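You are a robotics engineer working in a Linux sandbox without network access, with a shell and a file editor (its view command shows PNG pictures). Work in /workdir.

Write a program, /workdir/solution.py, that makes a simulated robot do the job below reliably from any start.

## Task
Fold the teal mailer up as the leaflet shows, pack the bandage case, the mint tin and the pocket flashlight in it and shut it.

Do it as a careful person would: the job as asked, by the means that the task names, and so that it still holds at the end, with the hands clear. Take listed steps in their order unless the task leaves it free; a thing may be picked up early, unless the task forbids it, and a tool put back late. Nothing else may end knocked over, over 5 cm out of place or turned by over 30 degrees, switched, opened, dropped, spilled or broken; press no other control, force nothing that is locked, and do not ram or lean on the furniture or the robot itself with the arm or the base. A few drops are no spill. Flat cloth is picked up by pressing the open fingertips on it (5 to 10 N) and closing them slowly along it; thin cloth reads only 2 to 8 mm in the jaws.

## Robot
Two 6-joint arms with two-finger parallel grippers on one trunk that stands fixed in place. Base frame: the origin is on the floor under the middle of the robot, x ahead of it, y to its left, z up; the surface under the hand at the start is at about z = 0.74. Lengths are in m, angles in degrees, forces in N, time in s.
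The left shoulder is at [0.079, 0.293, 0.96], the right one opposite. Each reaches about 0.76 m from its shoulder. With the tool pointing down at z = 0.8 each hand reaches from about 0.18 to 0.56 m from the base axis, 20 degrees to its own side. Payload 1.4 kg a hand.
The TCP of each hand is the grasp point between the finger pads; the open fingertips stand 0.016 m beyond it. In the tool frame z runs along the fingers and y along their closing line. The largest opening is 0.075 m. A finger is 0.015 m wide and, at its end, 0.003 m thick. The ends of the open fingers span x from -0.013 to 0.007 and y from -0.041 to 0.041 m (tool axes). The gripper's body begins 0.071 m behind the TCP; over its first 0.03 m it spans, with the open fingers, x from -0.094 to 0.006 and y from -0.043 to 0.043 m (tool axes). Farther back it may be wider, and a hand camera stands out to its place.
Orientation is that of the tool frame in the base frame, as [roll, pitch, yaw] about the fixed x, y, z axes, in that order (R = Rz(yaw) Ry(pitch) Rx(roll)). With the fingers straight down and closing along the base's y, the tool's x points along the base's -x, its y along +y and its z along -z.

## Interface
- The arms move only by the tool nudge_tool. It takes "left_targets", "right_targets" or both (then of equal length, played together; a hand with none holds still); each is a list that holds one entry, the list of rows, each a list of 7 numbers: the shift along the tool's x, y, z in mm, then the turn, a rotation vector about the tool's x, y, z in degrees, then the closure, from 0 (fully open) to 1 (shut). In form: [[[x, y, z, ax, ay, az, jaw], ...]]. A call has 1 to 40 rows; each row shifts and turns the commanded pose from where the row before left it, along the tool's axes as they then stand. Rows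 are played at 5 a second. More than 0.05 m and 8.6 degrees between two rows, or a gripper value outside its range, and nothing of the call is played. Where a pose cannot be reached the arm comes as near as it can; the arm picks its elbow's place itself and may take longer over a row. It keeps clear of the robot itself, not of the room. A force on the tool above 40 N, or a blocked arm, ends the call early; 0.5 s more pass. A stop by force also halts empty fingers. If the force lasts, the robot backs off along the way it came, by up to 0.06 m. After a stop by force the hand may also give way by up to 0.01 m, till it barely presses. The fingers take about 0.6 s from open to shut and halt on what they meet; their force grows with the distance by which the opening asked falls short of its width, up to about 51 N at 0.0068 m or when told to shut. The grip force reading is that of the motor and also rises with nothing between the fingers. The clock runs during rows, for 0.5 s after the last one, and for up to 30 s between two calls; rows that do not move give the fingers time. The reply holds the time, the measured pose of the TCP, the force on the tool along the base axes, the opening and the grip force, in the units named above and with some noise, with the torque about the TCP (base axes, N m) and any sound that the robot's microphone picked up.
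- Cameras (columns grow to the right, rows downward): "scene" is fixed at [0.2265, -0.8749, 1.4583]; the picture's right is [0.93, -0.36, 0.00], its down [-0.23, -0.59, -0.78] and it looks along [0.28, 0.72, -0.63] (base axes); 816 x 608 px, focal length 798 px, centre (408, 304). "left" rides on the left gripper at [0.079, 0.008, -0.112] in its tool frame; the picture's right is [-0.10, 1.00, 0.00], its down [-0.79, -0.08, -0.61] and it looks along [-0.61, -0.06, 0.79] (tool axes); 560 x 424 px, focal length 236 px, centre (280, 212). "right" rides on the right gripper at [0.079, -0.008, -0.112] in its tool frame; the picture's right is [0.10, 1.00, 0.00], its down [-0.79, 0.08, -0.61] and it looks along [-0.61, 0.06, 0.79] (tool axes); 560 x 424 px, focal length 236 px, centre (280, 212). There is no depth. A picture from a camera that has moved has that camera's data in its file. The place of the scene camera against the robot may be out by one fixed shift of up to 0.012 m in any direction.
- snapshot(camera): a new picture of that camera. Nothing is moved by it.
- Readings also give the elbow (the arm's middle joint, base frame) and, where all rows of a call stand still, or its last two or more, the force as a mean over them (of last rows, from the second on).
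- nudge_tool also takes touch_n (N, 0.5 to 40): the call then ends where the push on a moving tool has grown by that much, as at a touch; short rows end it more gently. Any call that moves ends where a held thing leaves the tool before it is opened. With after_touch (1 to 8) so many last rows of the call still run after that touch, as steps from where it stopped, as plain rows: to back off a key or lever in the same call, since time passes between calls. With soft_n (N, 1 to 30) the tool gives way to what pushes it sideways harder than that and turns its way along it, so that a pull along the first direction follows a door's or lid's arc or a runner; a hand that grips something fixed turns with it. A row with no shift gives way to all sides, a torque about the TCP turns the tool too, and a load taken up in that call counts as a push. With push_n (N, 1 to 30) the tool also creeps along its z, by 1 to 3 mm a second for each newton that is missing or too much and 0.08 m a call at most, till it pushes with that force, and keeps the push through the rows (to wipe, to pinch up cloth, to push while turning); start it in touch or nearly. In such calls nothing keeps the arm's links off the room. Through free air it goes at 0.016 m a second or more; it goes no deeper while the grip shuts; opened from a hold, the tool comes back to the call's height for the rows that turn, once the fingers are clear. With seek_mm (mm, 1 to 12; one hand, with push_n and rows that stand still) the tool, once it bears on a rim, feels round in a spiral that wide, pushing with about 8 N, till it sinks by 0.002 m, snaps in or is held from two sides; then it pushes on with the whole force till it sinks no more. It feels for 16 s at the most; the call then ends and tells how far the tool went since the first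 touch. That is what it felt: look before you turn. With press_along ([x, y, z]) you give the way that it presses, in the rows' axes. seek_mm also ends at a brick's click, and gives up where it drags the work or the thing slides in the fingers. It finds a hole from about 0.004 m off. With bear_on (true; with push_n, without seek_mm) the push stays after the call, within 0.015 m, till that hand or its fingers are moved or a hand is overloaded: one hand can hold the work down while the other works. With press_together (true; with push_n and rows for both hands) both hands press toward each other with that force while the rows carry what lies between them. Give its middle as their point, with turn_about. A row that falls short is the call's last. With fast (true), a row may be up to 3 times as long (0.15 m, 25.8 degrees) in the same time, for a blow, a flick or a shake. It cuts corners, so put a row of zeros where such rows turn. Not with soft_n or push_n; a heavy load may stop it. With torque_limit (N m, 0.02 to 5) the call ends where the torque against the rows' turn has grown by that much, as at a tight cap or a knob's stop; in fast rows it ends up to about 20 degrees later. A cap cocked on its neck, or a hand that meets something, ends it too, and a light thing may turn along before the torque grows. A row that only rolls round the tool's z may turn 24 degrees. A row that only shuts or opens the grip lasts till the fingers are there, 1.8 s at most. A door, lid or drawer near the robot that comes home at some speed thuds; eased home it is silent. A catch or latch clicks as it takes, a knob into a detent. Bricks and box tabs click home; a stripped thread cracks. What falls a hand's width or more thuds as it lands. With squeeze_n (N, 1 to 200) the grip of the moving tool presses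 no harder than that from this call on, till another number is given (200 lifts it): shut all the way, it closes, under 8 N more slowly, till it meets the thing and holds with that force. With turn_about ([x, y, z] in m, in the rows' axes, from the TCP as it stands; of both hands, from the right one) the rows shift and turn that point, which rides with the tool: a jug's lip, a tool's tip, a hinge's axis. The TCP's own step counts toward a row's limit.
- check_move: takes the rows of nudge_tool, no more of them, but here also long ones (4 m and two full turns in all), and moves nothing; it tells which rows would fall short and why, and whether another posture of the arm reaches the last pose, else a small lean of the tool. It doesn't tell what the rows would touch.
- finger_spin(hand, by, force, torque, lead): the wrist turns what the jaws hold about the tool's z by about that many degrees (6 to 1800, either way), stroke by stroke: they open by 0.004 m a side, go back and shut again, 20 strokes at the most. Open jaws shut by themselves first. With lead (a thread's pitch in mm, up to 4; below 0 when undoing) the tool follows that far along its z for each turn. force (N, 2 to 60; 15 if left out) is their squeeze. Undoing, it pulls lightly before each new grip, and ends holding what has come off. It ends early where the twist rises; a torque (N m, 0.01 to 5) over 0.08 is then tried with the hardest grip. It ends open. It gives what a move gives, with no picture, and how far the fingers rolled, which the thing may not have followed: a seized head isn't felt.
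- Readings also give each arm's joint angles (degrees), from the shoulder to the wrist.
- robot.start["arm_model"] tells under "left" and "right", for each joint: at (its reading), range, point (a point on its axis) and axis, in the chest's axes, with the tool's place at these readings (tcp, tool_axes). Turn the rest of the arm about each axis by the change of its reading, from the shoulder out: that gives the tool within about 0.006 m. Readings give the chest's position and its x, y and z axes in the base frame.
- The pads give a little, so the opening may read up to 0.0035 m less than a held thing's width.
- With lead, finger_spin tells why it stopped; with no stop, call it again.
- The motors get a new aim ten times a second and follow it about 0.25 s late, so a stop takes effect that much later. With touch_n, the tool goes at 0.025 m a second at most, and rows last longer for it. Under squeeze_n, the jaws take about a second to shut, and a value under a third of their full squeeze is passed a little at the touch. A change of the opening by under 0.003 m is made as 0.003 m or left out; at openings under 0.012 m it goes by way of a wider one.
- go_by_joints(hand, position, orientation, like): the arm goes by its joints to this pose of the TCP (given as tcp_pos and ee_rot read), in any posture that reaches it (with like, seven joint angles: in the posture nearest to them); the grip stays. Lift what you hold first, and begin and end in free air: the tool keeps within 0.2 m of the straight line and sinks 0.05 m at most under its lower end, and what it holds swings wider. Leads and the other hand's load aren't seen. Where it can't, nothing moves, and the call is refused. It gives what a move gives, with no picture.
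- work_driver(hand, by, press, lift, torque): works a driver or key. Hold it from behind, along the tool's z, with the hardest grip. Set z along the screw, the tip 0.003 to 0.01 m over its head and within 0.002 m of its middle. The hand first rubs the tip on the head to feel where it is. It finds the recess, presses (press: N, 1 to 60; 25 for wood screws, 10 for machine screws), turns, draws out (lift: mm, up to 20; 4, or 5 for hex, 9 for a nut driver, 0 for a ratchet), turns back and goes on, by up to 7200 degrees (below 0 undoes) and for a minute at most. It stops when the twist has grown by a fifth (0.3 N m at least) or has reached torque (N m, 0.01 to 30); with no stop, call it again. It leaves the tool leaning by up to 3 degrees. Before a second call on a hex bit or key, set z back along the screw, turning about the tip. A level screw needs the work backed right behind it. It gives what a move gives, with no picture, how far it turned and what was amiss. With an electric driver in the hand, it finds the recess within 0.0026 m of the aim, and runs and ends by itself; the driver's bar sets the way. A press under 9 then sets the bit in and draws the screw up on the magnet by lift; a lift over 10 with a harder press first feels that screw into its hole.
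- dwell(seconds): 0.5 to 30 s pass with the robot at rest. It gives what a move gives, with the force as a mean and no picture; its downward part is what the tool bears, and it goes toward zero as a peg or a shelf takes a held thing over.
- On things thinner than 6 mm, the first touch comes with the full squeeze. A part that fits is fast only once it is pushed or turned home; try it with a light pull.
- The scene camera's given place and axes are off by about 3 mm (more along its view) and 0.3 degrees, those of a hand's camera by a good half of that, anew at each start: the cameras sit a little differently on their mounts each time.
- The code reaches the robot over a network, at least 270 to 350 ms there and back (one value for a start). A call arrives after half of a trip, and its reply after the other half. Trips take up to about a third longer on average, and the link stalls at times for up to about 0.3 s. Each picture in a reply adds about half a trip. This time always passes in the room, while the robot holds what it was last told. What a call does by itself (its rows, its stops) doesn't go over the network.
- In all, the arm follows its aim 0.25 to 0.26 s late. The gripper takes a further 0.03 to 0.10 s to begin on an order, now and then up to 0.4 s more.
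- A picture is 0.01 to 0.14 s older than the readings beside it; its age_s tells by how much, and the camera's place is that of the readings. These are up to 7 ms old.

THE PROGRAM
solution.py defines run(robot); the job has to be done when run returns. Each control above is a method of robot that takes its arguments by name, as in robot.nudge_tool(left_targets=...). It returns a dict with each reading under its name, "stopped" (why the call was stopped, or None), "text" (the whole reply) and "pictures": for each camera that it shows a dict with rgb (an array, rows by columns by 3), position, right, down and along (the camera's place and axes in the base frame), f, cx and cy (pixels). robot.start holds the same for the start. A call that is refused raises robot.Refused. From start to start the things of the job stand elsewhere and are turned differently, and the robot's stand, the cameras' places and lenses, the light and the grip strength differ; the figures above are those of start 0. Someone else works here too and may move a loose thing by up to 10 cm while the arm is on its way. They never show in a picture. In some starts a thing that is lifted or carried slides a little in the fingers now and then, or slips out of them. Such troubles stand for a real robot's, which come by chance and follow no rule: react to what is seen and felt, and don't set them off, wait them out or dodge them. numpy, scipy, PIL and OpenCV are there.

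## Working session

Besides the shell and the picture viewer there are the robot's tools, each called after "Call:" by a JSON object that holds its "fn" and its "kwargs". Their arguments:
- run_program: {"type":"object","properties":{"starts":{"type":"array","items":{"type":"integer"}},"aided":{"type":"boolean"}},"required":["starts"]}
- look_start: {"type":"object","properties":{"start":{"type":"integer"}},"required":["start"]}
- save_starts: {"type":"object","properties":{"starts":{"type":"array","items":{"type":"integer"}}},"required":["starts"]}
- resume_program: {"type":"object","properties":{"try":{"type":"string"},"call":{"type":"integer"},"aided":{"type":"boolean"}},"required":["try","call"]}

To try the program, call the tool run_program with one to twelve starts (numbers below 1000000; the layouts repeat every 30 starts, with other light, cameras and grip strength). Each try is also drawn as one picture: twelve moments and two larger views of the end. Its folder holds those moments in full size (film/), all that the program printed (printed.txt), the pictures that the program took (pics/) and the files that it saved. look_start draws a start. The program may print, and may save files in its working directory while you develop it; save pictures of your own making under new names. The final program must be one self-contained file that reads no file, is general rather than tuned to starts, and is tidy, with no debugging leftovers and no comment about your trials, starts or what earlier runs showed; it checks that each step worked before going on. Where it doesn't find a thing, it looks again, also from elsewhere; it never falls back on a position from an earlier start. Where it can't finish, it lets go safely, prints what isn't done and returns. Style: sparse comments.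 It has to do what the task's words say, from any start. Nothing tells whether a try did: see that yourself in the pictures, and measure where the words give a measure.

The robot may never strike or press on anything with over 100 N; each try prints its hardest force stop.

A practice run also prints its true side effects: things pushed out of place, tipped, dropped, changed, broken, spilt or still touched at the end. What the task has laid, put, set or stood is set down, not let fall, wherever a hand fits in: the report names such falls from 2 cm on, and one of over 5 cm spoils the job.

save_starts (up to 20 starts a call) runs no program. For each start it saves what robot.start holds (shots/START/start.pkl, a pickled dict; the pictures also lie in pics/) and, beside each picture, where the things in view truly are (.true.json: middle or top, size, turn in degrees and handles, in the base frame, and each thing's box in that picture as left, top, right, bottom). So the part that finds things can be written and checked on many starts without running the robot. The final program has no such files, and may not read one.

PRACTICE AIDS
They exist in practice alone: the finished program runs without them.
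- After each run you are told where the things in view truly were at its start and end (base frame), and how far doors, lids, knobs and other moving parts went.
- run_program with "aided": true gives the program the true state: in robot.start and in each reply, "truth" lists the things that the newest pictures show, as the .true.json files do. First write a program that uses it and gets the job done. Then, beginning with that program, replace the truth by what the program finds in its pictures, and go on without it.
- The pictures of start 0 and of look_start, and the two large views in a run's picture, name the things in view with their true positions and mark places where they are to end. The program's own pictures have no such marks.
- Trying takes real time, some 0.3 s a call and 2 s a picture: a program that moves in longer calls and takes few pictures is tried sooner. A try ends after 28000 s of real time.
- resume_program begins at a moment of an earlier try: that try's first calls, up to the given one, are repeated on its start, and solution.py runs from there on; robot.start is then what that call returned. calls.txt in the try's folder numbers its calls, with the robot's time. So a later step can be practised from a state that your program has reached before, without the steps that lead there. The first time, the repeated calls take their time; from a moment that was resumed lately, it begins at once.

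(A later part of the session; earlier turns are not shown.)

```bash
cd /workdir && cat src/d_fold.py
```

```text
def lean(forward=0,inward=0):
    """Direction of the fingers, tipped toward the lid and toward the box's middle."""
    return unit([-np.tan(np.radians(inward)),np.tan(np.radians(forward)),-1])
def turned(a): return V(-sind(a),cosd(a),0)
def swung(a): return V(-sind(a),cosd(a))
def lid_corner(a): return V(61.5,72.3)+119.4*swung(a)
class Flap:
    """A flat panel as one finger raises it, in the plane square to its crease."""
    def __init__(s,bot,h,crease,outward,length,plate,skew,stiffness):
        s.bot,s.h,s.length,s.plate,s.skew,s.stiffness=bot,h,length,plate,V(*skew),stiffness
        s.crease,s.outward=V(*crease,0),V(*outward,0)
    def at(s,r,z,F=(0,0),tilt=.22,jaw=0,swing=0):
        return s.bot.at(s.h,s.crease+s.outward*r+UP*z,s.skew-UP-s.outward*tilt,turned(s.plate+swing),jaw,s.outward,s.outward*F[0]+UP*F[1])
    def finger(s):
        d=s.bot.tip_in_box(s.h)*V(SIDE[s.h],1,1)-s.crease;d=V(d@s.outward,d[2]);return norm(d),heading(d)
class Folder(Bot):
    """The folds. Each is written for the right hand, in the box's frame."""
    def park(s,*hands):
        ways={}
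        for h in hands or HANDS:
            rest=Goal((330,s.box()[1]-230*SIDE[h],TABLE+180),Rz(20*SIDE[h])@DOWN,1);now=s.goal(h).slack()
            ways[h]=[now.but(UP*max(0,TABLE+130-now.p[2])),rest.but(jaw=now.jaw),rest]
        s.move(ways,step=45)
    def hold(s,h,x,y,force,plate=20,forward=5,inward=25):
        def over(z,F=0): return s.at(h,(x,y,CARD+z),lean(forward,inward),turned(plate),F=-F*UP)
        s.held[h]=over(0,force);s.move({h:[over(88),over(10),over(0),s.held[h]]})
    def release(s,h,up=90):
        now=s.goal(h).slack();s.held.pop(h,None);return [now,now.but(UP*up)]
    def work(s,h,way,**options):
        """One hand works while the other, pressing the card down, takes up half of its sideways push."""
        if OTHER[h] not in s.held: return s.move({h:way},**options)
        held=s.held[OTHER[h]];working,holding=[],[]
        for goal in way:
            F=goal.F*V(1,1,0);line=unit((held.tip()-goal.tip())*V(1,1,0))
            if F@line>.75*norm(F)>0: F=F+.7*(line*(F@F)/(F@line)-F)
            working.append(goal.but(F=F+goal.F*UP));holding.append(held.but(F=held.F*UP-F/2))
        s.move({h:working,OTHER[h]:holding},**options)
    def follow(s,h,way,gain=.15,tolerance=7,**options):
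        """Along a way on which the card resists, making up for the lag as it shows."""
        extra=np.zeros(3)
        for i in range(0,len(way),2):
            part=way[i:i+2]
            for _ in range(3):
                s.work(h,[goal.but(F=goal.F+extra) for goal in part],hold=1,**options);lag=s.lag(h);part=part[-1:]
                s.log('  follow',s.tip_in_box(h),lag@Rz(s.box()[2]),s.opening(h),s.ang())
                extra=extra*.8+gain*lag;extra*=min(1,4/(norm(extra)+1e-9))
                if norm(lag)<tolerance: break
            if norm(lag)>22: raise Trouble('the card is stuck')
    def lift(s,flap,top=65,thrust=(6,6,4.5,2.7,2.7,2.7),rock=0):
        """Press a finger pad against the panel's edge and take it up by friction."""
        h,L,P=flap.h,flap.length,flap.at;push=thrust[0]
        def on_edge(a): return P(*(ray(a)*(L-2)-V(0,1)),ray(a+90)*(flap.stiffness+.5)*min(a/12,1)-ray(a)*np.interp(a,(0,15,30,50,65,80),thrust),.22-rock*max(0,a-10)/70)
        s.move({h:[P(L+8,80)]},step=45)
        for _ in range(4):
            s.move({h:[P(L+8,12)]});s.glance(h);s.move({h:[P(L+7,5)]});s.settle(h,2.5)
            s.work(h,[P(L+7,0),P(L+7,0,(0,-5)),P(L+7,0,(0,-5)),P(L,0,(-push,-5))],step=4,hold=2);r,a=flap.finger();s.log('  push',V(r-L,a),s.ang())
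            if r>L-14:
                s.work(h,[P(L,0,(-push,-2))]+[on_edge(a) for a in(0,2,4,6,9,12,16,21,27,34,42,50,58,66,74,82) if a<=top+1],step=50,hold=1);r,a=flap.finger();s.log('  lift',V(r-L,a),s.ang())
            raised=r>L-14 and top/2<a<top+24;clear=ray(a*.45)*L+V(10,12)
            s.work(h,[s.goal(h).slack(),P(*clear) if raised else P(L+12,12)]+[P(clear[0],L+70)]*bool(raised and top>70));s.doubt('box',(3,3,1.5))
            if raised: return
        raise Trouble('a panel could not be lifted')
    def sweep(s,flap,rest,flat,press,swing=0):
        """Reach under a raised panel and lay it over flat, so that it springs back to upright."""
        h,L,P,k=flap.h,flap.length,flap.at,flap.stiffness;r=L-19;angles=[a for a in(80,94,108,126,144,162) if a<flat-10];rest=min(rest,55);depth=min(19,L*sind(rest)-3)
        def under(u,load=1):
            a=rest+(66-rest)*u;F=ray(a+90)*1.15*min(1,.3+4*u)-ray(a)*(1.25-u)
            return P(*(ray(a)*(L-3)-ray(66)*(depth+(16-depth)*u*u)),F*k*load,.45,.45)
        def over(a,f=1): return P(*(ray(a)*r+V(0,(a-90)/45*CARD)),ray(a+90)*f*k*(1.1+a/250),.45-max(0,a-90)/300,.45,swing*np.clip((a-90)/45,0,1))
        def outside(z,gap=8): return P(L*cosd(rest)+gap,z,tilt=.45,jaw=.45)
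        s.move({h:[outside(110,20),outside(L*sind(rest)+8,12)]},step=45);s.glance(h);s.move({h:[outside(max(4,L*sind(rest)-17))]})
        s.work(h,[under(0,0),under(0)]+[under(u) for u in np.arange(1,11)/10],step=15,hold=1);s.log('  under',V(*flap.finger()),s.lag(h),s.ang())
        down=over(flat).but(F=unit(over(flat).F)*press).but((over(flat).tip()-P(0,0).tip())*press/200)
        s.work(h,[over(a) for a in angles]+[down],step=15,hold=3);s.log('  flat',V(*flap.finger()),s.ang())
        s.work(h,[over(a,(a-90)/120) for a in(162,144,126,108)]+[P(0,r,tilt=.45,jaw=.45),P(20,L+25,tilt=.45,jaw=.45)],step=25);s.doubt('box',(3,3,1.5))
    def pry(s):
        """One fingertip holds the base down; the other, in the notch, squeezes the front wall's edge and turns it up."""
        def P(wall,tilt,gap,F=0,share=1,out=(0,0),jaw=None):
            edge=V(-61.5,CARD/2)+V(-cosd(wall),sind(wall))*61.8-V(sind(wall),cosd(wall))*CARD/2+out
            goal=s.at(h,(0,*edge),(0,-sind(wall+tilt),-cosd(wall+tilt)),(-1,0,0),1-gap/75,(0,-1,0))
            return Goal(goal.p,goal.R,jaw or goal.jaw,-F*UP,goal.point*V(1,2*share-1,1))
        def near(*out,F=0): return P(0,-6,75,F,out=out)
        h='left' if s.box()[1]>15 else 'right';top=max([21]+[a for a in range(24,43,3) if s.margin(h,P(a,-2,60))>2])
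        s.move({h:[near(-4,90),near(-4,14)]},step=45);s.glance(h);s.move({h:[near(-6,7)]});s.settle(h,1.5,3)
        s.move({h:[near(-6,1),near(-4,0,F=3),near(-2,0,F=8)]},step=4,hold=1)
        rock=[P(0,8*u-6,75-30*u,8+8*min(1,2*u),1-u) for u in np.arange(1,11).repeat(2)/10]
        s.move({h:rock+[P(3,-2,50,16,-.2,jaw=.5),P(6,-2,55,16,-.25,jaw=.5)]},hold=1,squeeze_n=9);gap=s.opening(h)+2;s.log('  pry',gap,s.lag(h),s.ang())
        if gap<44: raise Trouble('missed the edge of the front wall')
        s.move({h:[P(a,-2,gap,16,-.25,jaw=.5) for a in range(9,top+1,3)]},hold=1);s.log('  pried',top,s.opening(h),s.lag(h),s.ang())
        if s.opening(h)<42: raise Trouble('the front wall slipped')
        free=P(top,-2,gap,4,0).but(jaw=0);s.move({h:[free,free,free.slack(),free.slack().but(UP*30),P(10,0,75,out=(0,70))]},squeeze_n=50)
        s.doubt('front',2,.58*(top-12));s.doubt('box',(6,3,1.5));s.park(h);s.look(*CAMERAS,creases=['front'])
    def fold_front(s):
        if s.angle('front')<6: s.pry()
        s.check('pried');s.hold('left',5,37,17,plate=55,inward=36,forward=-8)
        s.sweep(Flap(s,'right',(42,-61.5),(0,-1),70.5,90,(-.3,0,0),3.5),s.angle('front'),165,25,25);s.move({'left':s.release('left')});s.doubt('front',5,90)
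        for h in HANDS: s.doubt(h+' front ear',8,-40)
    def fold_back_ear(s,h):
        flap=Flap(s,h,(99.8,92),(1,0),58.2,0,(0,.15,0),1.2);s.hold(OTHER[h],45,35,15)
        if s.angle(h+' back ear')<12: s.lift(flap);s.doubt(h+' back ear',6,30)
        s.sweep(flap,s.angle(h+' back ear'),180,6);s.move({OTHER[h]:s.release(OTHER[h])});s.doubt(h+' back ear',5,92)
    def fold_front_ear(s,h):
        """Pinch the standing ear and roll the wrist until it lies against the front wall."""
        ear=h+' front ear';s.hold(OTHER[h],45,10,12,inward=28)
        def P(b,v=50,jaw=1,wall=None):
            a=wall or min(s.angle('front'),88 if b>0 else 99);up,inward=V(0,-cosd(a),sind(a)),V(0,sind(a),cosd(a))
            def along(b): return V(cosd(b),0,0)+inward*sind(b)
            return s.at(h,V(99.8,-61.5,CARD/2)+up*v+along(b)*37,-up,along(max(b,10)),jaw)
        s.move({h:[P(s.angle(ear),130,.2),P(s.angle(ear),90,.2)]},step=45);s.glance(h,ear);b=s.angle(ear);first=max(b,8)
        s.move({h:[P(b,85,.2),P(b,52,.2),P((b+first-8)/2,50,.6),P(first,50,.7),P(first)]},hold=2,squeeze_n=200);s.log('  pinched',s.opening(h),s.ang())
        s.move({h:[P(b) for b in np.arange(176,first,-8)[::-1]]},turn=8.2,hold=1);s.log('  swept',s.opening(h),s.ang())
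        s.move({h:[P(b) for b in range(160,87,-8)]+[P(88,wall=93),P(88,wall=93),P(88,wall=89),P(88,50,.7,89),P(88,110,.7,89)]},turn=8.2)
        s.move({OTHER[h]:s.release(OTHER[h])});s.doubt(ear,5,90);s.doubt('front',3);s.doubt('box',(3,3,1.5))
    def curl_side(s,h):
        """Lift the side strip by its end, with a thrust that bends the last crease and spares the top one."""
        s.hold(OTHER[h],10,5,15);s.lift(Flap(s,h,(177,5),(1,0),74,0,(0,.2,0),1.9),82,(7,10,11,9,6,4.5),.4)
        s.move({OTHER[h]:s.release(OTHER[h])});s.doubt(h+' top',1.5,2);s.doubt(h+' inner',12,34);s.doubt(h+' outer',3)
    def on_ear(s,h,wall,lag,ear,jaw=1,out=0,F=(0,0,0)):
        """The fingers on both faces of a back ear, with the tool's tilt lag degrees behind the back wall's."""
        v=V(0,cosd(wall),sind(wall));u=V(cosd(ear),0,0)+V(0,-sind(wall),cosd(wall))*sind(ear);d=u*cosd(lag)+v*sind(lag)
        return s.at(h,V(99.8,61.5,CARD/2)+v*np.interp(lag,(0,50),(34,37))+u*np.interp(lag,(0,50),(27,35))+d*out,-d,v,jaw,F=F)
    def take_ear(s,h,lag):
        def P(jaw,out=0,lag=lag): return s.on_ear(h,s.angle('back'),lag,s.angle(h+' back ear'),jaw,out)
        near=P(.42,38,lag-4).but(UP*24);s.move({h:[near.but(UP*50),near]},step=40);s.glance(h)
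        s.move({h:[P(.42,35),P(.42)]});s.settle(h);s.move({h:[P(1)]},hold=3,squeeze_n=200);s.log('  pinch',s.lag(h),s.opening(h),s.ang())
        if not 1<s.opening(h)<4.5: raise Trouble('missed the ear')
    def leave_ear(s,h):
        now=s.goal(h).slack();s.held.pop(h,None)
        s.move({h:[now,now.but(jaw=.55),now.but(jaw=.55),now.but(UP*12-20*now.R[:,2],.55),now.but(UP*45-30*now.R[:,2],.55)]});s.doubt(h+' back ear',2)
    def swing_back(s,h,lag,top,ear):
        walls,ears=np.linspace(s.angle('back'),top,7),np.interp(range(7),(0,3),(s.angle(h+' back ear'),ear))
        s.move({h:[s.on_ear(h,wall,lag,e,F=-3*UP) for wall,e in zip(walls,ears)]},hold=1,turn=5,carrying=True);s.log('  swung',s.lag(h),s.ang())
        s.x[AT['box'][:2]]-=s.lag(h)[:2];s.doubt('box',(3,3,2));s.doubt('back',3,top);s.doubt(h+' back ear',3,ear)
    def slide(s,target,grips):
        """Slide the box to a pose by what the hands hold; grips gives their goals at the box's present pose."""
        start=s.box();ways=[]
        for u in np.linspace(0,1,5): s.x[AT['box']]=start+(target-start)*u;ways.append(grips())
        s.move({h:[goals[h] for goals in ways] for h in ways[0]},step=20,turn=4,hold=1);s.doubt('box',(5,5,3))
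    def raise_back(s):
        """The hands take turns at the back ears; the left one ends holding the wall upright."""
        if s.angle('back')<38: s.take_ear('left',-7);s.swing_back('left',-7,50,76);s.take_ear('right',45);s.leave_ear('left')
        else: s.take_ear('right',45)
        s.swing_back('right',45,92,s.angle('right back ear'));s.take_ear('left',50)
        s.slide(s.close_pose,lambda:{h:s.on_ear(h,s.angle('back'),lag,s.angle(h+' back ear'),F=-2*UP) for h,lag in zip(HANDS,(50,45))});s.leave_ear('right')
        s.hold_back(85)
    def hold_back(s,wall):
        s.held['left']=s.on_ear('left',wall,50,s.angle('left back ear'),F=-9*UP);s.move({'left':[s.held['left']]},hold=1);s.doubt('back',2,wall+1)
    def roll_way(s,h):
        """One finger raises the side strip and leads its end over the ears and down inside; the other backs the wall."""
        a0,bend0=s.angle(h+' outer'),s.angle(h+' top')+s.angle(h+' inner')
        def P(p,tilt,gap,F=(0,0)): return s.at(h,(p[0],18,p[1]),(-sind(tilt)*cosd(40),sind(40),-cosd(tilt)*cosd(40)),(0,1,0),1-gap/75,(-1,0,0),(F[0],0,F[1]))
        def between(p,q,F): return P(p,-heading(q-p),norm(q-p),F)
        def face(a,bend,r): return V(103.2,CARD/2)+76*ray(a)+r*ray(a+bend)-3*ray(a+bend+90)
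        edge,low=face(a0,bend0,74),face(a0,62,30)
        way=[P((200,150),20,10),P(edge+(25,60),35,8),P(edge+(22,10),45,8),P((max(edge[0],low[0])+10,low[1]),45,8)]
        for u in np.linspace(0,1,9):
            a,bend=a0+(90-a0)*u,62+8*u;p,F=face(a,bend,30+6*u),ray(a+bend+75)*(2+1.5*u)
            way.append(P(p,45,8+50*min(1,1.5*u),F) if u<1 else between(p,V(105,60),F))
        for a,r,z in((178,38,57),(195,42,48),(210,45,40),(225,46,33),(240,46,29),(255,46,27)):
            way.append(between(V(99,73+3*(a<200))+ray(a)*r-ray(a+90)*3,V(104.5,z),(-3,-3.5*(a<245))))
        return way
    def roll_side(s,h):
        s.move({h:[s.goal(h).but(UP*50)]+s.roll_way(h)[:2]},step=40);s.glance(h);way=s.roll_way(h)
        s.move({h:way[2:4]},step=20);s.work(h,way[4:],step=12,hold=1);s.log('  in',s.lag(h),s.opening(h),s.ang())
    def seat(s,h):
        """Pinch the rolled wall and press it down with the palm until both tabs click."""
        def P(z,gap,F=0): return s.at(h,(100,-36,z),lean(40),(0,1,0),1-gap/75,F=-F*UP,depth=-71)
        s.clicks=0;F=14;s.move({h:[P(92,0)]},hold=3,squeeze_n=9);s.move({h:[P(79,0,F)]},hold=3)
        for push,gap,squeeze in((22,0,9),(25,16,6),(25,0,25),(27,14,6),(27,0,25),(29,14,6),(29,16,6)):
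            if s.clicks>=2: break
            F=min(F+push-s.force(h)[2],26);s.move({h:[P(79,gap,F)]},hold=4,squeeze_n=squeeze);s.log('  seat',gap,F,s.tip_in_box(h),s.opening(h),s.force(h),s.ang())
        if s.clicks<2: raise Trouble('the tabs did not click')
        s.held[h]=P(76,0,10);s.move({h:[s.held[h]]},squeeze_n=25);s.doubt('front',1.5,87)
        for crease in('outer','top','inner','front ear','back ear'): s.doubt(f'{h} {crease}',1,90)
    def leave_wall(s,h):
        now=s.goal(h).slack();s.held.pop(h,None);free=now.but(jaw=.55)
        return [now,now,free,free,free.but(Rz(s.box()[2])@V(0,-.15,1)*(TABLE+125-free.p[2]))]
    def close_sides(s):
        s.raise_back();s.check('raised');s.roll_side('right');s.hold_back(90);s.check('rolled');s.seat('right');s.leave_ear('left');s.check('right');s.roll_side('left');s.seat('left')
        s.move({h:[s.goal(h).but(jaw=.55)]*2+[goal.but(jaw=.55) for goal in s.leave_wall(h)[2:]] for h in HANDS})
        s.doubt('back',1,89.5);s.doubt('front',1,89.5);s.doubt('box',(4,4,2))
    def on_wall(s,h,jaw=1,up=0,F=(0,0,0)): return s.at(h,(100,-30,57+up),lean(46),(0,1,0),jaw,F=F)
    def take_wall(s,h):
        s.move({h:[s.on_wall(h,.5,110),s.on_wall(h,.5,60)]},step=45);s.glance(h)
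        s.move({h:[s.on_wall(h,.5,35),s.on_wall(h,.5)]});s.settle(h,2.5);s.move({h:[s.on_wall(h)]},hold=2,squeeze_n=40);s.log('  wall',s.opening(h),s.lag(h),s.ang())
        if not 5<s.opening(h)<16: raise Trouble('missed the side wall')
    def carry(s,h,target):
        """Slide the box by the wall that the hand holds."""
        start=s.box();shift=V(*target)-start;pull=V(*shift[:2],0)@Rz(start[2]);pull*=V(SIDE[h],1,1)*2/(norm(pull)+5);way=[]
        for u in np.linspace(0,1,5): s.x[AT['box']]=start+shift*u;way.append(s.on_wall(h,F=pull*(u<1)))
        s.move({h:way},step=20,turn=4,hold=1);s.doubt('box',(6,6,3));s.look('scene',h)
        s.held[h]=s.on_wall(h,F=-10*UP);s.move({h:[s.held[h]]})
    def lid_angle(s): return s.angle('lid')+s.angle('back')-90
    def wing_way(s,h):
        """A level hand pushes the wing round and pinches it flat against the lid."""
        Y=61.5-53*sind(s.lid_angle())
        def P(x,y,gap,F=(0,0),z=125): return s.at(h,(x,y,z),(-cosd(20),0,-sind(20)),UP,1-gap/75,(0,-1,0),(*F,0))
        def behind(b):
            normal,load,ahead=ray(90-b),min(1,b/15),max(0,cosd(b));p=V(92.2,Y-9*load*ahead)+45*ray(-b)+normal*(1.3+3*ahead)
            return P(*p,np.interp(b,(0,60),(12,55)) if b<110 else Y+np.interp(b,(110,140),(8,1.3))-p[1],-normal*V(3,3*(b<100))*load)
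        come=[P(180,Y+22,12,z=180),P(155,Y+22,12),P(137,Y+16,12),behind(0)]
        leave=[behind(150),behind(135),P(72,Y-45,56),P(150,Y-45,56),P(175,Y-45,56,z=190)]
        return come,[behind(b) for b in range(15,166,15)]+[P(48,Y-3.7,0)],leave
    def fold_wing(s,h):
        g=OTHER[h];s.take_wall(g);s.carry(g,WING_POSE[h])
        s.move({h:[s.goal(h).but(UP*30),s.wing_way(h)[0][0]]},step=45);s.glance(h);come,push,leave=s.wing_way(h)
        s.move({h:come[1:]});s.follow(h,push[:8],step=15)
        s.work(h,push[8:],hold=3,step=15,squeeze_n=30);s.log('  flat',s.opening(h),s.ang());s.work(h,leave);s.doubt(h+' wing',4,92);s.doubt('lid',4)
        s.park(h);s.move({g:s.leave_wall(g)})
    def crease_tuck(s,h):
        def P(lid,tuck,jaw=1,out=0,tilt=None):
            along=swung(lid+tuck if tilt is None else tilt)
            return s.at(h,(55,*(lid_corner(lid)+45*swung(lid+tuck)+out*along)),(0,*-along),(-1,0,0),jaw)
        def near(out): return P(s.lid_angle(),s.angle('tuck'),.3,out,max(30,s.lid_angle()+s.angle('tuck')))
        s.take_wall(OTHER[h]);s.carry(OTHER[h],LID_POSE)
        s.move({h:[s.goal(h).but(UP*40),near(50).but(Rz(s.box()[2])@V(130*SIDE[h],-60,0)),near(50)]},step=45);s.glance(h,'lid','tuck')
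        s.move({h:[near(25),near(0)]});s.settle(h,2.5)
        lid,tuck=s.lid_angle(),s.angle('tuck');bend=max(0,30-lid-tuck);start=V(lid+.2*bend,tuck+.8*bend)
        s.move({h:[P(*start,.75),P(*start)]},hold=3,squeeze_n=200);s.log('  pinch',s.opening(h),s.ang())
        s.move({h:[P(*a) for a in np.linspace(start,(-18,112),9)]},hold=1,turn=6);s.log('  swung',s.opening(h),s.ang())
        s.move({h:[P(-8,88),P(0,60),P(0,60,.6),P(0,60,.6),P(0,60,.6,40)]});s.doubt('tuck',6,56);s.doubt('lid',5,0)
        s.park(h);s.move({OTHER[h]:s.leave_wall(OTHER[h])})
    def lid_way(s,h):
        """One finger bends the tuck under while the other brings the lid down, then presses it home."""
        lid0,tuck0=s.lid_angle(),s.angle('tuck');lid1=lid0+11
        def on_tuck(lid,tuck,off=0): return lid_corner(lid)+44*swung(lid+tuck)+(CARD/2+off)*swung(lid+tuck-90)
        def on_lid(lid,off=0): return lid_corner(lid)-22*swung(lid)+(CARD/2+off)*swung(lid-90)
        def P(p,tilt,gap,F=(0,0),finger=-1): return s.at(h,(20,*p),lean(tilt),(-1,0,0),1-gap/75,(0,finger,0),(0,*F))
        def both(lid,tuck):
            tilt,p,normal=np.interp(lid,(15,66),(17,46)),on_tuck(lid,tuck),swung(lid-90)
            gap=(lid_corner(lid)-p)@ray(tilt)+CARD if tilt>lid else (on_lid(lid)-p)@normal/(ray(tilt)@normal)
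            return P(p,tilt,gap,(.3,np.interp(lid,(20,60),(-5,-3))))
        come=[P(on_tuck(lid0,tuck0,off),30,75) for off in(45,8)]
        bend=[P(on_tuck(lid0+11*u,tuck0+(116-tuck0)*u),30-13*u,75,-5.3*min(1,1.3*u)*swung(lid0+11*u)) for u in np.arange(1,7)/6]
        ride=[both(*angles) for angles in zip(np.linspace(lid1,53,8),(118,124,130,132,128,122,118,116))]+[both(59,115),both(64,112)]
        home=[P(on_lid(lid),tilt,gap,F*swung(lid+90),1) for lid,tilt,gap,F in((65,40,44,2.5),(67,28,50,3),(72,26,66,4),(80,26,72,5),(90,26,72,7),(90,26,72,11))]
        return come,bend,ride,home,[P(on_lid(90,off),26,72,finger=1) for off in(0,80)]
    def shut_lid(s,h):
        above=s.lid_way(h)[0][0];s.move({h:[above.but(Rz(s.box()[2])@V(150*SIDE[h],-40,0)),above]},step=45);s.glance(h,'lid','tuck');come,bend,ride,home,leave=s.lid_way(h)
        s.move({h:come});s.follow(h,bend,step=12);s.follow(h,ride,step=12,tolerance=9,gain=.1)
        for i in(0,2,4): s.work(h,home[i:i+2],step=12,hold=2);s.log('  home',s.tip_in_box(h),s.force(h),s.ang())
        s.move({h:leave});s.doubt('lid',2,90);s.doubt('tuck',1,90);s.doubt('box',(5,5,3))
    def glance(s,h,*creases):
        before=s.box();s.look('scene',h,creases=creases)
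        if s.held and norm((s.box()-before)*V(1,1,2))>30: raise Trouble('the box has moved')
Folder.close_pose=V(405,20,-90)
WING_POSE={'left':(430,0,-88),'right':(415,10,-108)};LID_POSE=(415,0,-88)
```

```bash
cd /workdir && cat src/b_vis.py
```

```text
ITEMS={'bandage case':(358,85,52),'mint tin':(136,60,42),'pocket flashlight':(47,76,28)}
ITEM_HEIGHT=16
def white_level(picture):
    pixels=np.asarray(picture['rgb'],float).reshape(-1,3);light=pixels.mean(1)
    plain=(light>70)&(np.ptp(pixels,axis=1)<.3*light)
    return np.median(pixels[plain],0) if plain.sum()>500 else np.full(3,135.)
class View:
    """A picture with its camera; R and p are the camera's best known pose."""
    def __init__(s,name,picture,white):
        s.name=name;s.f=picture['f'];s.centre=V(picture['cx'],picture['cy'])-.5
        s.p=s.p0=np.array(picture['position'])*1000
        s.R=s.R0=Rotation.from_matrix(np.stack([picture['right'],picture['down'],picture['along']],1)).as_matrix()
        s.image=(np.asarray(picture['rgb'])/white).astype(np.float32);r,g,b=np.moveaxis(s.image,2,0)
        s.light=s.image.mean(2);s.chroma=(g+b)/2-r;s.h,s.w=s.light.shape
        s.teal=2*(np.minimum(g,b)-r-np.maximum(0,g-b-.05))/(g+b+.15)
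        s.clear=np.clip((s.light-.4)/.25,0,1);s.maps={}
    def project(s,X,pose=None):
        R,p=pose or (s.R,s.p);Y=(X-p)@R
        return Y[...,:2]/np.maximum(Y[...,2:],1e-3)*s.f+s.centre,Y[...,2]
    def ground(s,pixel,height):
        d=s.R@V(*(pixel-s.centre)/s.f,1);return s.p+d*(TABLE+height-s.p[2])/min(d[2],-1e-3)
    def blobs(s,item):
        hue,saturation,value=np.moveaxis(cv2.cvtColor(cv2.GaussianBlur(s.image,(0,0),.6),cv2.COLOR_RGB2HSV),2,0)
        mask=np.uint8((abs(wrap(hue-ITEMS[item][0]))<16)&(saturation>.33)&(value>.25))
        mask=cv2.morphologyEx(mask,cv2.MORPH_CLOSE,np.ones((5,5),np.uint8))
        return [cv2.convexHull(c) for c in cv2.findContours(mask,cv2.RETR_EXTERNAL,cv2.CHAIN_APPROX_NONE)[0] if cv2.contourArea(c)>30]
    def evidence(s,kind):
        """Per pixel: 1 where the kind's colour shows, -1 where it doesn't, 0 where the dark robot may hide it."""
        if kind not in s.maps:
            if kind in ITEMS:
                shows=np.zeros((s.h,s.w),np.float32)
                for hull in s.blobs(kind): cv2.fillConvexPoly(shows,hull,1)
            else: shows=np.clip((s.teal-{'card':.16,'print':.06}[kind])/.14,0,1)
            s.maps[kind]=np.pad(cv2.GaussianBlur(shows-(1-shows)*s.clear,(0,0),1.2),1)
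        return s.maps[kind]
    def sample(s,kind,X):
        pixel=np.clip(s.project(X)[0]+1,0,(s.w+1,s.h+1)).astype(np.float32)
        return cv2.remap(s.evidence(kind),pixel,None,cv2.INTER_LINEAR)
def seek(views,kind,shape,centre,span,step,rounds=3,pull=0):
    """The pose on the table at which a shape's weighted points fit the views best, and the score per view."""
    points,weights=shape;best,span,step=V(*centre),V(*span),V(*step)
    for _ in range(rounds):
        xs,ys,yaws=(b+np.arange(-round(r/d),round(r/d)+1)*d for b,r,d in zip(best,span,step))
        shifts=grid(xs,ys,[0]);away=pull*np.hypot(*(shifts[:,:2]-centre[:2]).T);top=-np.inf
        for yaw in yaws:
            X=posed(points,(0,0,yaw))+shifts[:,None];scores=np.array([v.sample(kind,X)@weights for v in views])
            total=scores.sum(0)-away-2*pull*abs(yaw-centre[2]);i=total.argmax()
            if total[i]>top: top,best,each=total[i],V(*shifts[i,:2],yaw),scores[:,i]
        span,step=step,step/3
    return best,each
def weighted(inside,outside=()):
    weights=[np.full(len(part),sign/len(part)) for part,sign in((inside,1),(outside,-1)) if len(part)]
    return np.vstack([inside,*outside]),np.concatenate(weights)/len(weights)
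def item_shape(item):
    _,length,width=ITEMS[item]
    rims=[border(rectangle(length/2-d,width/2-d,z),8)[0] for d,z in((1.5,1),(1.5,ITEM_HEIGHT-1),(8,8))]
    return weighted(np.vstack(rims),border(rectangle(length/2+20,width/2+20,8),14)[0])
def find_item(views,item):
    """The item's pose and a score up to 1, from the view that shows it best."""
    found=None,0
    for view in views:
        for hull in sorted(view.blobs(item),key=cv2.contourArea)[-4:]:
            p=view.ground(hull[:,0].mean(0),10)
            if not(100<p[0]<900 and abs(p[1])<750): continue
            pose,score=seek([view],item,item_shape(item),(*p[:2],0),(30,30,90),(3,3,6),2)
            if score[0]>found[1]: found=pose,score[0]
    return found
def on_leaflet(u,v):
    """Points of the leaning leaflet; its frame starts at the left foot, X along the foot."""
    P=grid(u,v);return np.c_[P[:,0],P[:,1]*cosd(60),P[:,1]*sind(60)]
def leaflet_shape():
    drawn=[on_leaflet((85,108,131),(33,48,63)),on_leaflet((260,285,310,335,363),(13,41,70)),on_leaflet((58,160,262),(130,150)),on_leaflet((60,160,262,365),(225,))]
    plain=[on_leaflet((15,40,180,205,240,383,408),(15,45,75)),on_leaflet((265,310,355),(88,)),on_leaflet((110,212,340,390),(120,160))]
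    return weighted(np.vstack(drawn),np.vstack(plain))
def silhouette(view,pose,angles,scale):
    """Mask of the card as a camera at pose, in the box's frame, sees it, and each panel's seen face."""
    R,p=pose;mask=np.zeros((round(view.h*scale),round(view.w*scale)),np.uint8);faces={}
    for name,(Q,t) in frames(angles).items():
        z=CARD*((p-t)@Q[:,2]>CARD/2);corners=PANELS[name][3]
        Y=(np.c_[corners,np.full(len(corners),z)]@Q.T+t-p)@R;kept=[]
        for a,b in zip(Y,np.roll(Y,-1,0)):
            if a[2]>=15: kept.append(a)
            if (a[2]>=15)!=(b[2]>=15): kept.append(a+(b-a)*(15-a[2])/(b[2]-a[2]))
        if len(kept)>2:
            Y=np.array(kept);pixels=(Y[:,:2]/Y[:,2:]*view.f+view.centre+.5)*scale-.5
            cv2.fillPoly(mask,[np.round(pixels*8).astype(np.int32)],1,shift=3);faces[name]=Q,t,z
    return mask,faces
def outline(view,pose,angles):
    """Along the card's silhouette: panel names, points of the flat blank, pixels and outward normals."""
    mask,faces=silhouette(view,pose,angles,2);parts=[(np.zeros(0,str),np.zeros((0,3)),np.zeros((0,2)),np.zeros((0,2)))]
    for name,(Q,t,z) in faces.items():
        points,tangents=EDGES[name];flat=np.c_[points,np.full(len(points),z)];X=flat@Q.T+t
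        pixels,depth=view.project(X,pose);along=view.project(X+tangents@Q.T[:2],pose)[0]-pixels
        normals=along[:,::-1]*V(-1,1)/(np.hypot(*along.T)[:,None]+1e-9)*(1 if z else -1)
        keep=(depth>25)&(pixels>3).all(1)&(pixels<(view.w-4,view.h-4)).all(1)
        for gap in(1.5,3):
            at=np.round(np.clip((pixels+gap*normals)*2+.5,0,V(*mask.shape[::-1])-1)).astype(int);keep&=mask[at[:,1],at[:,0]]==0
        parts.append((np.full(keep.sum(),name),flat[keep],pixels[keep],normals[keep]))
    return [np.concatenate(column) for column in zip(*parts)]
def find_edges(view,pixels,normals,radius):
    """Offsets along the normals to the nearest step from card to background, and where there is one."""
    ds=.5 if radius<8 else 1;offsets=np.arange(-radius-3,radius+3.01,ds);k,j,n=int(3/ds),int(1/ds),len(offsets)
    line=pixels[:,None]+offsets[None,:,None]*normals[:,None]
    teal,chroma,light=(map_coordinates(a,[line[...,1],line[...,0]],order=1,mode='nearest') for a in(view.teal,view.chroma,view.light))
    drop=chroma[:,k-j:n-k-j]-chroma[:,k+j:n-k+j];offsets=offsets[k:-k]
    edge=(teal[:,:-2*k]>.25)&(teal[:,2*k:]<.17)&(light[:,2*k:]>.65*light[:,:-2*k])&(drop>.06)
    edge[:,1:]&=drop[:,1:]>=drop[:,:-1];edge[:,:-1]&=drop[:,:-1]>=drop[:,1:];edge[:,[0,-1]]=False
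    rows=np.arange(len(pixels));i=np.where(edge,abs(offsets),1e9).argmin(1);found=edge[rows,i];i=np.clip(i,1,len(offsets)-2)
    a,b,c=drop[rows,i-1],drop[rows,i],drop[rows,i+1]
    return offsets[i]+ds*np.clip(.5*(a-c)/np.minimum(a-2*b+c,-1e-6),-1,1),found
def table_edge(views,xs=np.arange(226,340,2.)):
    """The x of the table's near edge: the last straight step in colour across the views, if they show one."""
    X=grid(np.arange(-450,451,6.),xs,[TABLE])[:,[1,0,2]].reshape(-1,len(xs),3);steps=[]
    for view in views:
        pixels=view.project(X)[0].astype(np.float32)
        colour,teal=(cv2.remap(cv2.GaussianBlur(a,(0,0),1),pixels,None,cv2.INTER_LINEAR) for a in(view.image,view.teal))
        plain=(colour.mean(2)>.6)&(np.ptp(colour,axis=2)<.15);usable=plain[:,6:]&(abs(teal[:,:-6])<.3)&(colour[:,:-6].mean(2)>0)
        change=np.abs(colour[:,6:]-colour[:,:-6]).max(2)+2*np.abs(np.diff(colour[:,6:]-colour[:,:-6],axis=2)).max(2)
        steps.append(np.where(usable,change>.09,np.nan))
    steps=np.concatenate(steps);share=np.nansum(steps,0)/(np.isfinite(steps).sum(0)+15)
    return xs[np.flatnonzero(share>.55).max(initial=0)]+2
```

```bash
cd /workdir && cat src/e_items.py src/f_job.py
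```

```text
SLOTS={'mint tin':-50,'bandage case':7,'pocket flashlight':57}
FINGER=np.array([(6,0,16),(-4,2.5,16),(-25,6,-8),(6,6,-8),(-50,13,-30),(6,13,-30),(-94,21,-52),(-44,24,-60),(6,24,-60)])
BODY=np.vstack([grid((-94,-44,6),(-43,0,43),(-95,-71)),grid((-80,-10),(-32,32),(-200,-140)),grid((40,76,100),(-18,18),(-133,-109))])
def hand_points(goal):
    finger=FINGER+V(0,(1-goal.jaw)*37.5,0);return np.vstack([BODY,finger,finger*V(1,-1,1)])@goal.R.T+goal.p
def nearest(A,B): return np.linalg.norm(A[:,None]-B,axis=-1).min(initial=999)
def level(a): return V(*ray(a),0)
def item_points(item,pose): return posed(border(rectangle(ITEMS[item][1]/2,ITEMS[item][2]/2,ITEM_HEIGHT),14)[0],pose)
class Grip:
    """A hold on an item: the fingers lean along it by tilt and across it by slant; turn is from its long side."""
    def __init__(s,turn,tilt,slant=0): s.turn,s.tilt,s.slant=turn,tilt,slant
    def at(s,pose,up=0,jaw=1,press=0,slant=None):
        ahead=level(pose[2]+s.turn);slant=s.slant if slant is None else slant
        along=(ahead*sind(s.tilt)-UP*cosd(s.tilt))*cosd(slant)+np.cross(UP,ahead)*sind(slant)
        return aim(posed((0,0,up),pose)-6*ahead,along,ahead,jaw,F=-press*UP)
class Packer(Folder):
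    """Finding, moving and packing the items."""
    def leaflet_gap(s,X):
        Q=(X-posed((0,0,0),s.leaflet))@Rz(s.leaflet[2]);x,y,z=np.moveaxis(Q,-1,0)
        d=np.stack([-x,x-424,z*cosd(60)-y*sind(60),y-160])
        return (np.linalg.norm(np.maximum(d,0),axis=0)+np.minimum(d.max(0),0)).min(-1)
    def room(s,h,goal,item=None):
        """The least of a goal's margins: to the joints' limits, the robot, the table, the leaflet, the box and the items."""
        P=hand_points(goal)
        card=card_points(s.angles());things=[posed(card[card[:,2]>8],s.box())]+[item_points(*other) for other in s.items.items() if other[0]!=item]
        return min(2*s.margin(h,goal)-4,np.minimum(np.maximum(P[:,0]-166,P[:,2]-872),P[:,0]-130).min(),P[:len(BODY),2].min()-TABLE-8,s.leaflet_gap(P)-20,nearest(P,np.vstack(things))-14)
    def hand_for(s,item): return 'left' if s.items[item][1]>s.box()[1] else 'right'
    def best_grip(s,h,item,packing):
        pose=s.items[item];turns=(0,180) if packing or ITEMS[item][1]>62 else (0,90,180,270)
        grips=[Grip(turn,tilt,slant) for turn in turns for tilt in((26,) if packing else(-25,-10,10,26,42)) for slant in(0,-12,12)]
        def score(grip):
            room=min(s.room(h,grip.at(pose,up,0),item) for up in(0,105 if packing else 55))
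            return min(room,20)-abs(grip.slant)/2-abs(grip.tilt-15)/10-grip.turn%180/30 if room>0 else -99
        score,grip=max(((score(grip),grip) for grip in grips),key=lambda pair:pair[0])
        return grip if score>-99 else None
    def spot_items(s,views,names):
        """Note where the views show the items; returns those that none shows well."""
        missing=[]
        for item in names:
            pose,score=find_item(views,item);s.log('  item',item,pose,float(score),s.item_error(item,pose))
            if score>.72: s.items[item]=pose
            else: missing.append(item)
        return missing
    def lookout(s,h,x=300,y=290,yaw=0): return Goal((x,-y*SIDE[h],TABLE+240),Rz(yaw*SIDE[h])@DOWN,1)
    def hunt(s,names):
        """Look for items from one place after another."""
        for place in((300,290,0),(330,380,25),(330,200,-35),(270,420,-20),(400,300,0),(300,130,0),(260,330,60)):
            if not names: return
            s.move({h:[s.goal(h).slack().but(UP*max(0,TABLE+200-s.goal(h).p[2])),s.lookout(h,*place)] for h in HANDS},step=45)
            names=s.spot_items(s.look(*CAMERAS),names)
        if names: raise Trouble('cannot find the '+' or the '.join(names))
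    def travel(s,h,goal,height,**options):
        now=s.goal(h).slack();top=TABLE+height
        s.move({h:[now.but(UP*max(0,top-now.tip()[2])),goal.but(UP*max(0,top-goal.tip()[2])),goal]},step=40,**options)
    def sight(s,h,item,hover):
        """Bring the hand over an item and look again until it lies where it is expected."""
        for _ in range(4):
            before=s.items[item];s.travel(h,hover(),120);views=s.look(h);pose,score=find_item(views,item);s.log('  sight',item,pose,float(score),s.item_error(item,pose))
            if score<.55: s.hunt([item]);continue
            pose[2]=before[2]+wrap(pose[2]-before[2],180);s.items[item]=pose
            if norm(pose-before)<22: return
        raise Trouble(f'cannot get a good look at the {item}')
    def pick(s,h,item,packing):
        def hover():
            s.grip=s.best_grip(h,item,packing)
            if s.grip is None: raise Trouble(f'no grip on the {item}')
            return s.grip.at(s.items[item],55,0)
        s.sight(h,item,hover);grip,pose=s.grip,s.items[item];width=ITEMS[item][1 if grip.turn%180 else 2];jaw=max(0,1-(width+26)/75)
        s.move({h:[grip.at(pose,25,jaw)]});s.settle(h,2.5);s.move({h:[grip.at(pose,6,jaw),grip.at(pose,0,jaw,2)]},step=10,hold=1);s.log('  down',grip.__dict__,s.lag(h),s.force(h))
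        if s.lag(h)[2]<-11: raise Trouble(f'a finger stands on the {item}')
        s.move({h:[grip.at(pose,0,1-width/75,1),grip.at(pose)]},hold=2,squeeze_n=22)
        s.move({h:[grip.at(pose,12),grip.at(pose,28)]},step=12);s.log('  picked',s.opening(h),s.lag(h),s.item_error(item,pose))
        if not 12<s.opening(h)<width+8: raise Trouble(f'missed the {item}')
        return grip
    def put(s,h,item,grip,pose,slant=None,floor=0):
        def P(up,jaw=1,press=0): return grip.at(pose,floor+up,jaw,press,slant)
        width=s.opening(h)
        if width<12: raise Trouble(f'lost the {item}')
        s.move({h:[P(24)]},step=20);s.settle(h,2,3);s.move({h:[P(8),P(0,press=3)]},step=8,hold=1);s.log('  put',s.lag(h),s.force(h),s.opening(h))
        if s.lag(h)[2]<-34: s.move({h:[P(105)]});raise Trouble(f'the {item} caught on something')
        jaw=1-(width+9)/75;s.move({h:[P(0,jaw,1),P(0,jaw),P(0,jaw),P(20,jaw)]},step=10);s.move({h:[P(110,jaw)]});s.items[item]=V(*pose)
    def pull(s,h,item):
        """Draw an item that is out of reach nearer with the fingertips."""
        base=s.chain[h].points[0]
        def P(up,tilt,roll,back=0,F=(0,0,0)):
            ahead=level(heading(s.items[item][:2]-base[:2]));plate=ahead*cosd(tilt)+UP*sind(tilt)
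            plate=plate*cosd(roll)+np.cross(UP,ahead)*sind(roll)
            return aim(posed((0,0,ITEM_HEIGHT+up),s.items[item])-ahead*(back+6),ahead*sind(tilt)-UP*cosd(tilt),plate,F=F)
        def stance():
            for option in grid(range(10,76,5),(0,-60,60,-90,90)):
                if min(s.room(h,P(up,*option),item) for up in(-4,30))>2: return option
            raise Trouble(f'cannot reach the {item}')
        s.sight(h,item,lambda:P(30,*stance(),back=25).but(jaw=0));option=stance();ahead=unit(V(*s.items[item][:2]-base[:2],0))
        back=np.clip(norm(s.items[item][:2]-base[:2])-430,-120,170);F=-5*UP-2.5*ahead*np.sign(back);s.log('  pull',option,back)
        s.move({h:[P(25,*option),P(12,*option)]});s.settle(h,2.5)
        s.move({h:[P(0,*option),P(0,*option,F=-5*UP),P(0,*option,5*np.sign(back),F),P(0,*option,back,F),P(0,*option,back),P(50,*option,back)]},step=12)
        s.items[item]=s.items[item]-V(*ahead[:2]*back,0)
    def free_spot(s,h,item,busy):
        spots=grid(np.arange(340,560,15),np.arange(150,545,15)*-SIDE[h],[TABLE]);out=spots-s.chain[h].points[0]
        gaps=[np.linalg.norm(spots[:,None]-busy,axis=-1).min(1)-25-ITEMS[item][1]/2,s.leaflet_gap(spots[:,None])-110,490-np.hypot(*out[:,:2].T)]
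        gaps+=[np.hypot(*(spots[:,:2]-pose[:2]).T)-100 for other,pose in s.items.items() if other!=item]
        i=(np.minimum(np.min(gaps,0),10)-np.hypot(*(spots[:,:2]-s.items[item][:2]).T)/25).argmax()
        return V(*spots[i,:2],heading(out[i]))
    def shift(s,item,busy):
        """Move an item to a free place where it is easy to pick up."""
        h=s.hand_for(item)
        if s.best_grip(h,item,False) is None: s.pull(h,item);s.sight(h,item,lambda:Grip(0,26).at((*s.items[item][:2],0),70,0));return
        grip=s.pick(h,item,False);spot=s.free_spot(h,item,busy)-V(0,0,grip.turn);s.log('  spot',spot)
        s.move({h:[grip.at(spot,30)]},step=25);s.put(h,item,grip,spot)
    def in_box(s,item): return (np.abs((s.items[item]-s.box())*V(1,1,0)@Rz(s.box()[2]))[:2]<(93,59)).all()
    def pack(s,item):
        h=s.hand_for(item);grip=s.pick(h,item,True);slant=9*np.sign(-SLOTS[item])*(abs(SLOTS[item])>30)
        def slot(x=SLOTS[item],y=2): return V(*posed((x,y,0),s.box())[:2],s.box()[2]+90-grip.turn)
        s.move({h:[grip.at(s.items[item],105),grip.at(slot(235*SIDE[h],-15),105,slant=0),grip.at(slot(y=-8),100,slant=slant)]},step=25)
        s.glance(h);s.move({h:[grip.at(slot(),80,slant=slant)]});s.put(h,item,grip,slot(),slant,CARD)
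FOOTPRINT=np.c_[np.vstack([edge[0][::3] for edge in EDGES.values()]),np.zeros(sum(len(edge[0][::3]) for edge in EDGES.values()))]
SIDE_WORK=np.array([(x*side,y,z) for side in(-1,1) for x,y,z in((245,92,0),(262,178,70),(205,178,70),(338,5,0),(355,100,70),(295,5,0),(205,92,0))])
FRONT_WORK=np.array([(35,-170,0),(35,-215,0)])
PRESS_POINTS=np.array([(140,0,0),(-140,0,0),(0,-100,0),(0,180,0),(*(125,95),0),(-125,95,0),(125,-95,0),(-125,-95,0),(120,195,0),(-120,195,0),(60,-100,0),(-60,-100,0)],float)
class Job(Packer):
    def survey(s):
        """Find the blank, the leaflet and the items."""
        s.items={};s.doubt('box',0,(420,0,0))
        for place in((300,290,0),(330,200,25),(300,380,-10)):
            s.move({h:[s.lookout(h,*place)] for h in HANDS},step=45);views=[s.view(name) for name in CAMERAS]
            if s.search(views,(260,320,180),(20,20,8)).max()<.5: continue
            s.refine(views,(30,20,12,8,5,3,3));s.show(views)
            s.leaflet,scores=seek(views,'print',leaflet_shape(),(720,-200,-90),(324,324,50),(12,12,5));s.log('leaflet',s.leaflet,scores*100)
            if scores.max()>.4: break
        else: raise Trouble('cannot find the mailer and its leaflet')
        s.edge=table_edge(views);missing=s.spot_items(views,list(ITEMS));s.locate_leaflet();s.hunt(missing)
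    def locate_leaflet(s):
        middle=posed((140,40,0),s.leaflet);h='left' if middle[1]>0 else 'right';tip=V(350,-150*SIDE[h],TABLE+230);ahead=level(heading(middle-tip))
        s.move({h:[aim(tip,ahead*.6-UP,ahead,0)]},step=45)
        fits=[seek([view],'print',leaflet_shape(),s.leaflet,(96,96,16),(8,8,4)) for view in s.look('scene',h)]
        s.leaflet=max(fits,key=lambda fit:fit[1][0])[0];s.log('leaflet',*[x for fit in fits for x in(fit[0],fit[1]*100)])
    def choose_poses(s):
        """Where the front wall is folded and where the rest: near the middle, but clear of the leaflet."""
        def best(poses,ideal,shape):
            return min(poses,key=lambda p:norm((p-ideal)*V(1,1,5))+8*max(0,26-s.leaflet_gap(posed(shape,p))))
        x=max(420,s.edge+153);s.front_pose=best(grid([x],range(0,151,10),range(-96,-73,2)),V(x,0,-90),FOOTPRINT)
        s.side_pose=best(grid(range(355,386,10),range(0,111,10),(-94,-90,-86)),V(385,0,-90),np.vstack([FOOTPRINT,SIDE_WORK]));s.log('poses',s.edge,s.front_pose,s.side_pose)
    def route(s,start,target):
        """Poses from start to target, bowed so that the blank keeps off the leaflet and within reach."""
        shift=V(*(target-start)[:2],wrap(target[2]-start[2]));u=np.linspace(0,1,max(5,int(abs(shift[2])/7)))[:,None]
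        def cost(route):
            gaps=np.array([s.leaflet_gap(posed(FOOTPRINT,pose)) for pose in route])
            return np.sum(np.maximum(0,24-gaps)**2+np.maximum(0,abs(route[:,0]-400)-60)**2/9)/len(route)
        routes=[(start+shift*u+V(*bow,0)*np.sin(np.pi*u),norm(bow)) for bow in grid(range(-120,61,20),range(-60,121,20))]
        return min(routes,key=lambda pair:cost(pair[0])+pair[1]/8)[0]
    def press_point(s,h,tip,F=(0,0,0)):
        out=tip-s.chain[h].points[0];tilt=np.interp(norm(out[:2]),(430,570),(0,.65))
        return aim(tip,level(heading(out))*tilt+V(0,.17*SIDE[h],-1),level(20*SIDE[h]),F=F)
    def stroke(s,route):
        """Both hands press on the blank and slide it along a part of a route."""
        points=PRESS_POINTS[(PRESS_POINTS[:,1]>-60)|(s.angle('front')<10)]
        tracks=np.array([posed(points+UP*CARD,pose) for pose in route]).swapaxes(0,1)
        def margin(pair):
            left,right=tracks[list(pair)];reach=max(np.hypot(*(t-s.chain[h].points[0])[:,:2].T).max() for h,t in zip(HANDS,(left,right)))
            return min((left-right)[:,1].min()-170,min(left[:,0].min(),right[:,0].min())-s.edge-25,570-reach,40)+10*(pair==(1,0))
        pair=max(np.ndindex(len(points),len(points)),key=margin);s.log('  stroke',pair,margin(pair),route[0],route[-1]);tracks=dict(zip(HANDS,tracks[list(pair)]))
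        before=s.box();s.move({h:[s.goal(h).but(UP*max(0,TABLE+110-s.goal(h).p[2])),s.press_point(h,t[0]+UP*90)] for h,t in tracks.items()},step=45);s.look(*HANDS)
        if norm(s.box()-before)>15: return
        s.move({h:[s.press_point(h,t[0]+UP*18),s.press_point(h,t[0]),s.press_point(h,t[0],-5*UP)] for h,t in tracks.items()},step=20)
        s.move({h:[s.press_point(h,tip,3.3*v/(norm(v)+.5)-5*UP) for tip,v in zip(t,np.gradient(t,axis=0))] for h,t in tracks.items()},step=15,turn=4)
        s.log('  slid',*[s.lag(h) for h in HANDS]);s.move({h:[s.press_point(h,t[-1]+UP*up) for up in(0,20,90)] for h,t in tracks.items()},step=20)
        s.doubt('box',(10,10,4),route[-1]);s.look(*CAMERAS)
    def off(s,target): return V(*(s.box()-target)[:2],wrap(s.box()[2]-target[2]))
    def drag(s,target,tolerance=(7,9,3)):
        for _ in range(9):
            if (abs(s.off(target))<tolerance).all(): return
            route=s.route(s.box(),target);turn=abs(route[-1,2]-route[0,2])
            s.stroke(route[:int(np.ceil(len(route)/np.ceil(turn/45+.01)))])
        raise Trouble('cannot slide the blank into place')
    def busy(s):
        """Points of the table that the blank or the fingers will pass over."""
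        poses=[*s.route(s.box(),s.front_pose),*s.route(s.front_pose,s.side_pose)]
        wings=[(side*155+70*cosd(a),61+70*sind(a),0) for side in(-1,1) for a in range(0,360,30)]
        places=[posed(FOOTPRINT[::2],pose) for pose in poses]+[posed(FRONT_WORK,s.front_pose),posed(np.vstack([SIDE_WORK[SIDE_WORK[:,2]==0],wings]),s.side_pose)]
        return np.vstack(places)
    def in_the_way(s,item,busy):
        return nearest(item_points(item,s.items[item])*V(1,1,0),busy*V(1,1,0))<20 or s.best_grip(s.hand_for(item),item,True) is None
    def withdraw(s):
        """Take the load off, let go and back away along the fingers."""
        s.held={}
        for h in HANDS:
            try:
                s.resync(h,s.goal(h).jaw);now=s.goal(h);free=now.but(jaw=max(0,1-(s.opening(h)+22)/75))
                s.move({h:[now,free,free,free]})
                if now.p[2]<TABLE+200: s.move({h:[free.but(50*unit(UP-now.R[:,2]))]},step=15)
            except Trouble: continue
    def achieve(s,what,step,done,creases=(),tries=3):
        """Do a step, look at the result, and do it again until it shows."""
        for _ in range(tries):
            if done(): return
            s.check(what)
            try: step()
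            except Trouble as trouble: s.log('TROUBLE',str(trouble)[:50],s.ang());s.withdraw()
            s.park();s.views=s.look(*CAMERAS,creases=creases)
        if not done(): raise Trouble(f'could not {what}')
    def clear_table(s):
        busy=s.busy()
        for item in sorted(ITEMS,key=lambda item:s.items[item][0]):
            def step():
                try: s.shift(item,busy)
                except Trouble: s.withdraw();s.hunt([item]);raise
            s.achieve(f'move the {item} aside',step,lambda:not s.in_the_way(item,busy),tries=5)
    def fold_at(s,pose,creases,step,least,watch=()):
        def placed_step(): s.drag(pose,(12,14,5) if pose is s.front_pose else (22,22,7));step()
        s.achieve(f'fold the {creases[0]}',placed_step,lambda:sum(map(s.angle,creases))>least,(*creases,*watch),4)
    def pack_item(s,item):
        def step():
            try: s.pack(item)
            except Trouble: s.withdraw();s.hunt([item]);raise
        s.achieve(f'pack the {item}',step,lambda:s.in_box(item),tries=4)
    def steps(s):
        yield 'find the things',s.survey
        yield 'choose a place to work',s.choose_poses
        yield 'clear the place',s.clear_table
        yield 'place the blank',lambda:s.achieve('place the blank',lambda:s.drag(s.front_pose),lambda:(abs(s.off(s.front_pose))<(7,9,3)).all())
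        yield 'fold the front wall',lambda:s.fold_at(s.front_pose,['front'],s.fold_front,85,[h+' front ear' for h in HANDS])
        yield 'shift the blank',lambda:s.achieve('shift the blank',lambda:s.drag(s.side_pose),lambda:(abs(s.off(s.side_pose))<(7,9,3)).all())
        for h in HANDS: yield f'fold the {h} front ear',lambda:s.fold_at(s.side_pose,[h+' front ear'],lambda:s.fold_front_ear(h),72)
        for h in HANDS: yield f'fold the {h} back ear',lambda:s.fold_at(s.side_pose,[h+' back ear'],lambda:s.fold_back_ear(h),72)
        for h in HANDS: yield f'curl the {h} side',lambda:s.fold_at(s.side_pose,[h+' top',h+' inner'],lambda:s.curl_side(h),15)
        yield 'close the sides',lambda:s.achieve('close the sides',s.close_sides,lambda:s.angle('left outer')>80,tries=1)
        for item in SLOTS: yield f'pack the {item}',lambda:s.pack_item(item)
        for h in HANDS: yield f'fold the {h} wing',lambda:s.achieve(f'fold the {h} wing',lambda:s.fold_wing(h),lambda:s.angle(h+' wing')>75,(h+' wing',))
        yield 'fold the tuck',lambda:s.achieve('fold the tuck',lambda:s.crease_tuck('right'),lambda:s.angle('tuck')>40,('lid','tuck'))
        yield 'shut the lid',lambda:s.achieve('shut the lid',lambda:s.shut_lid('right'),lambda:s.angle('lid')>80,('lid','tuck'),tries=1)
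```

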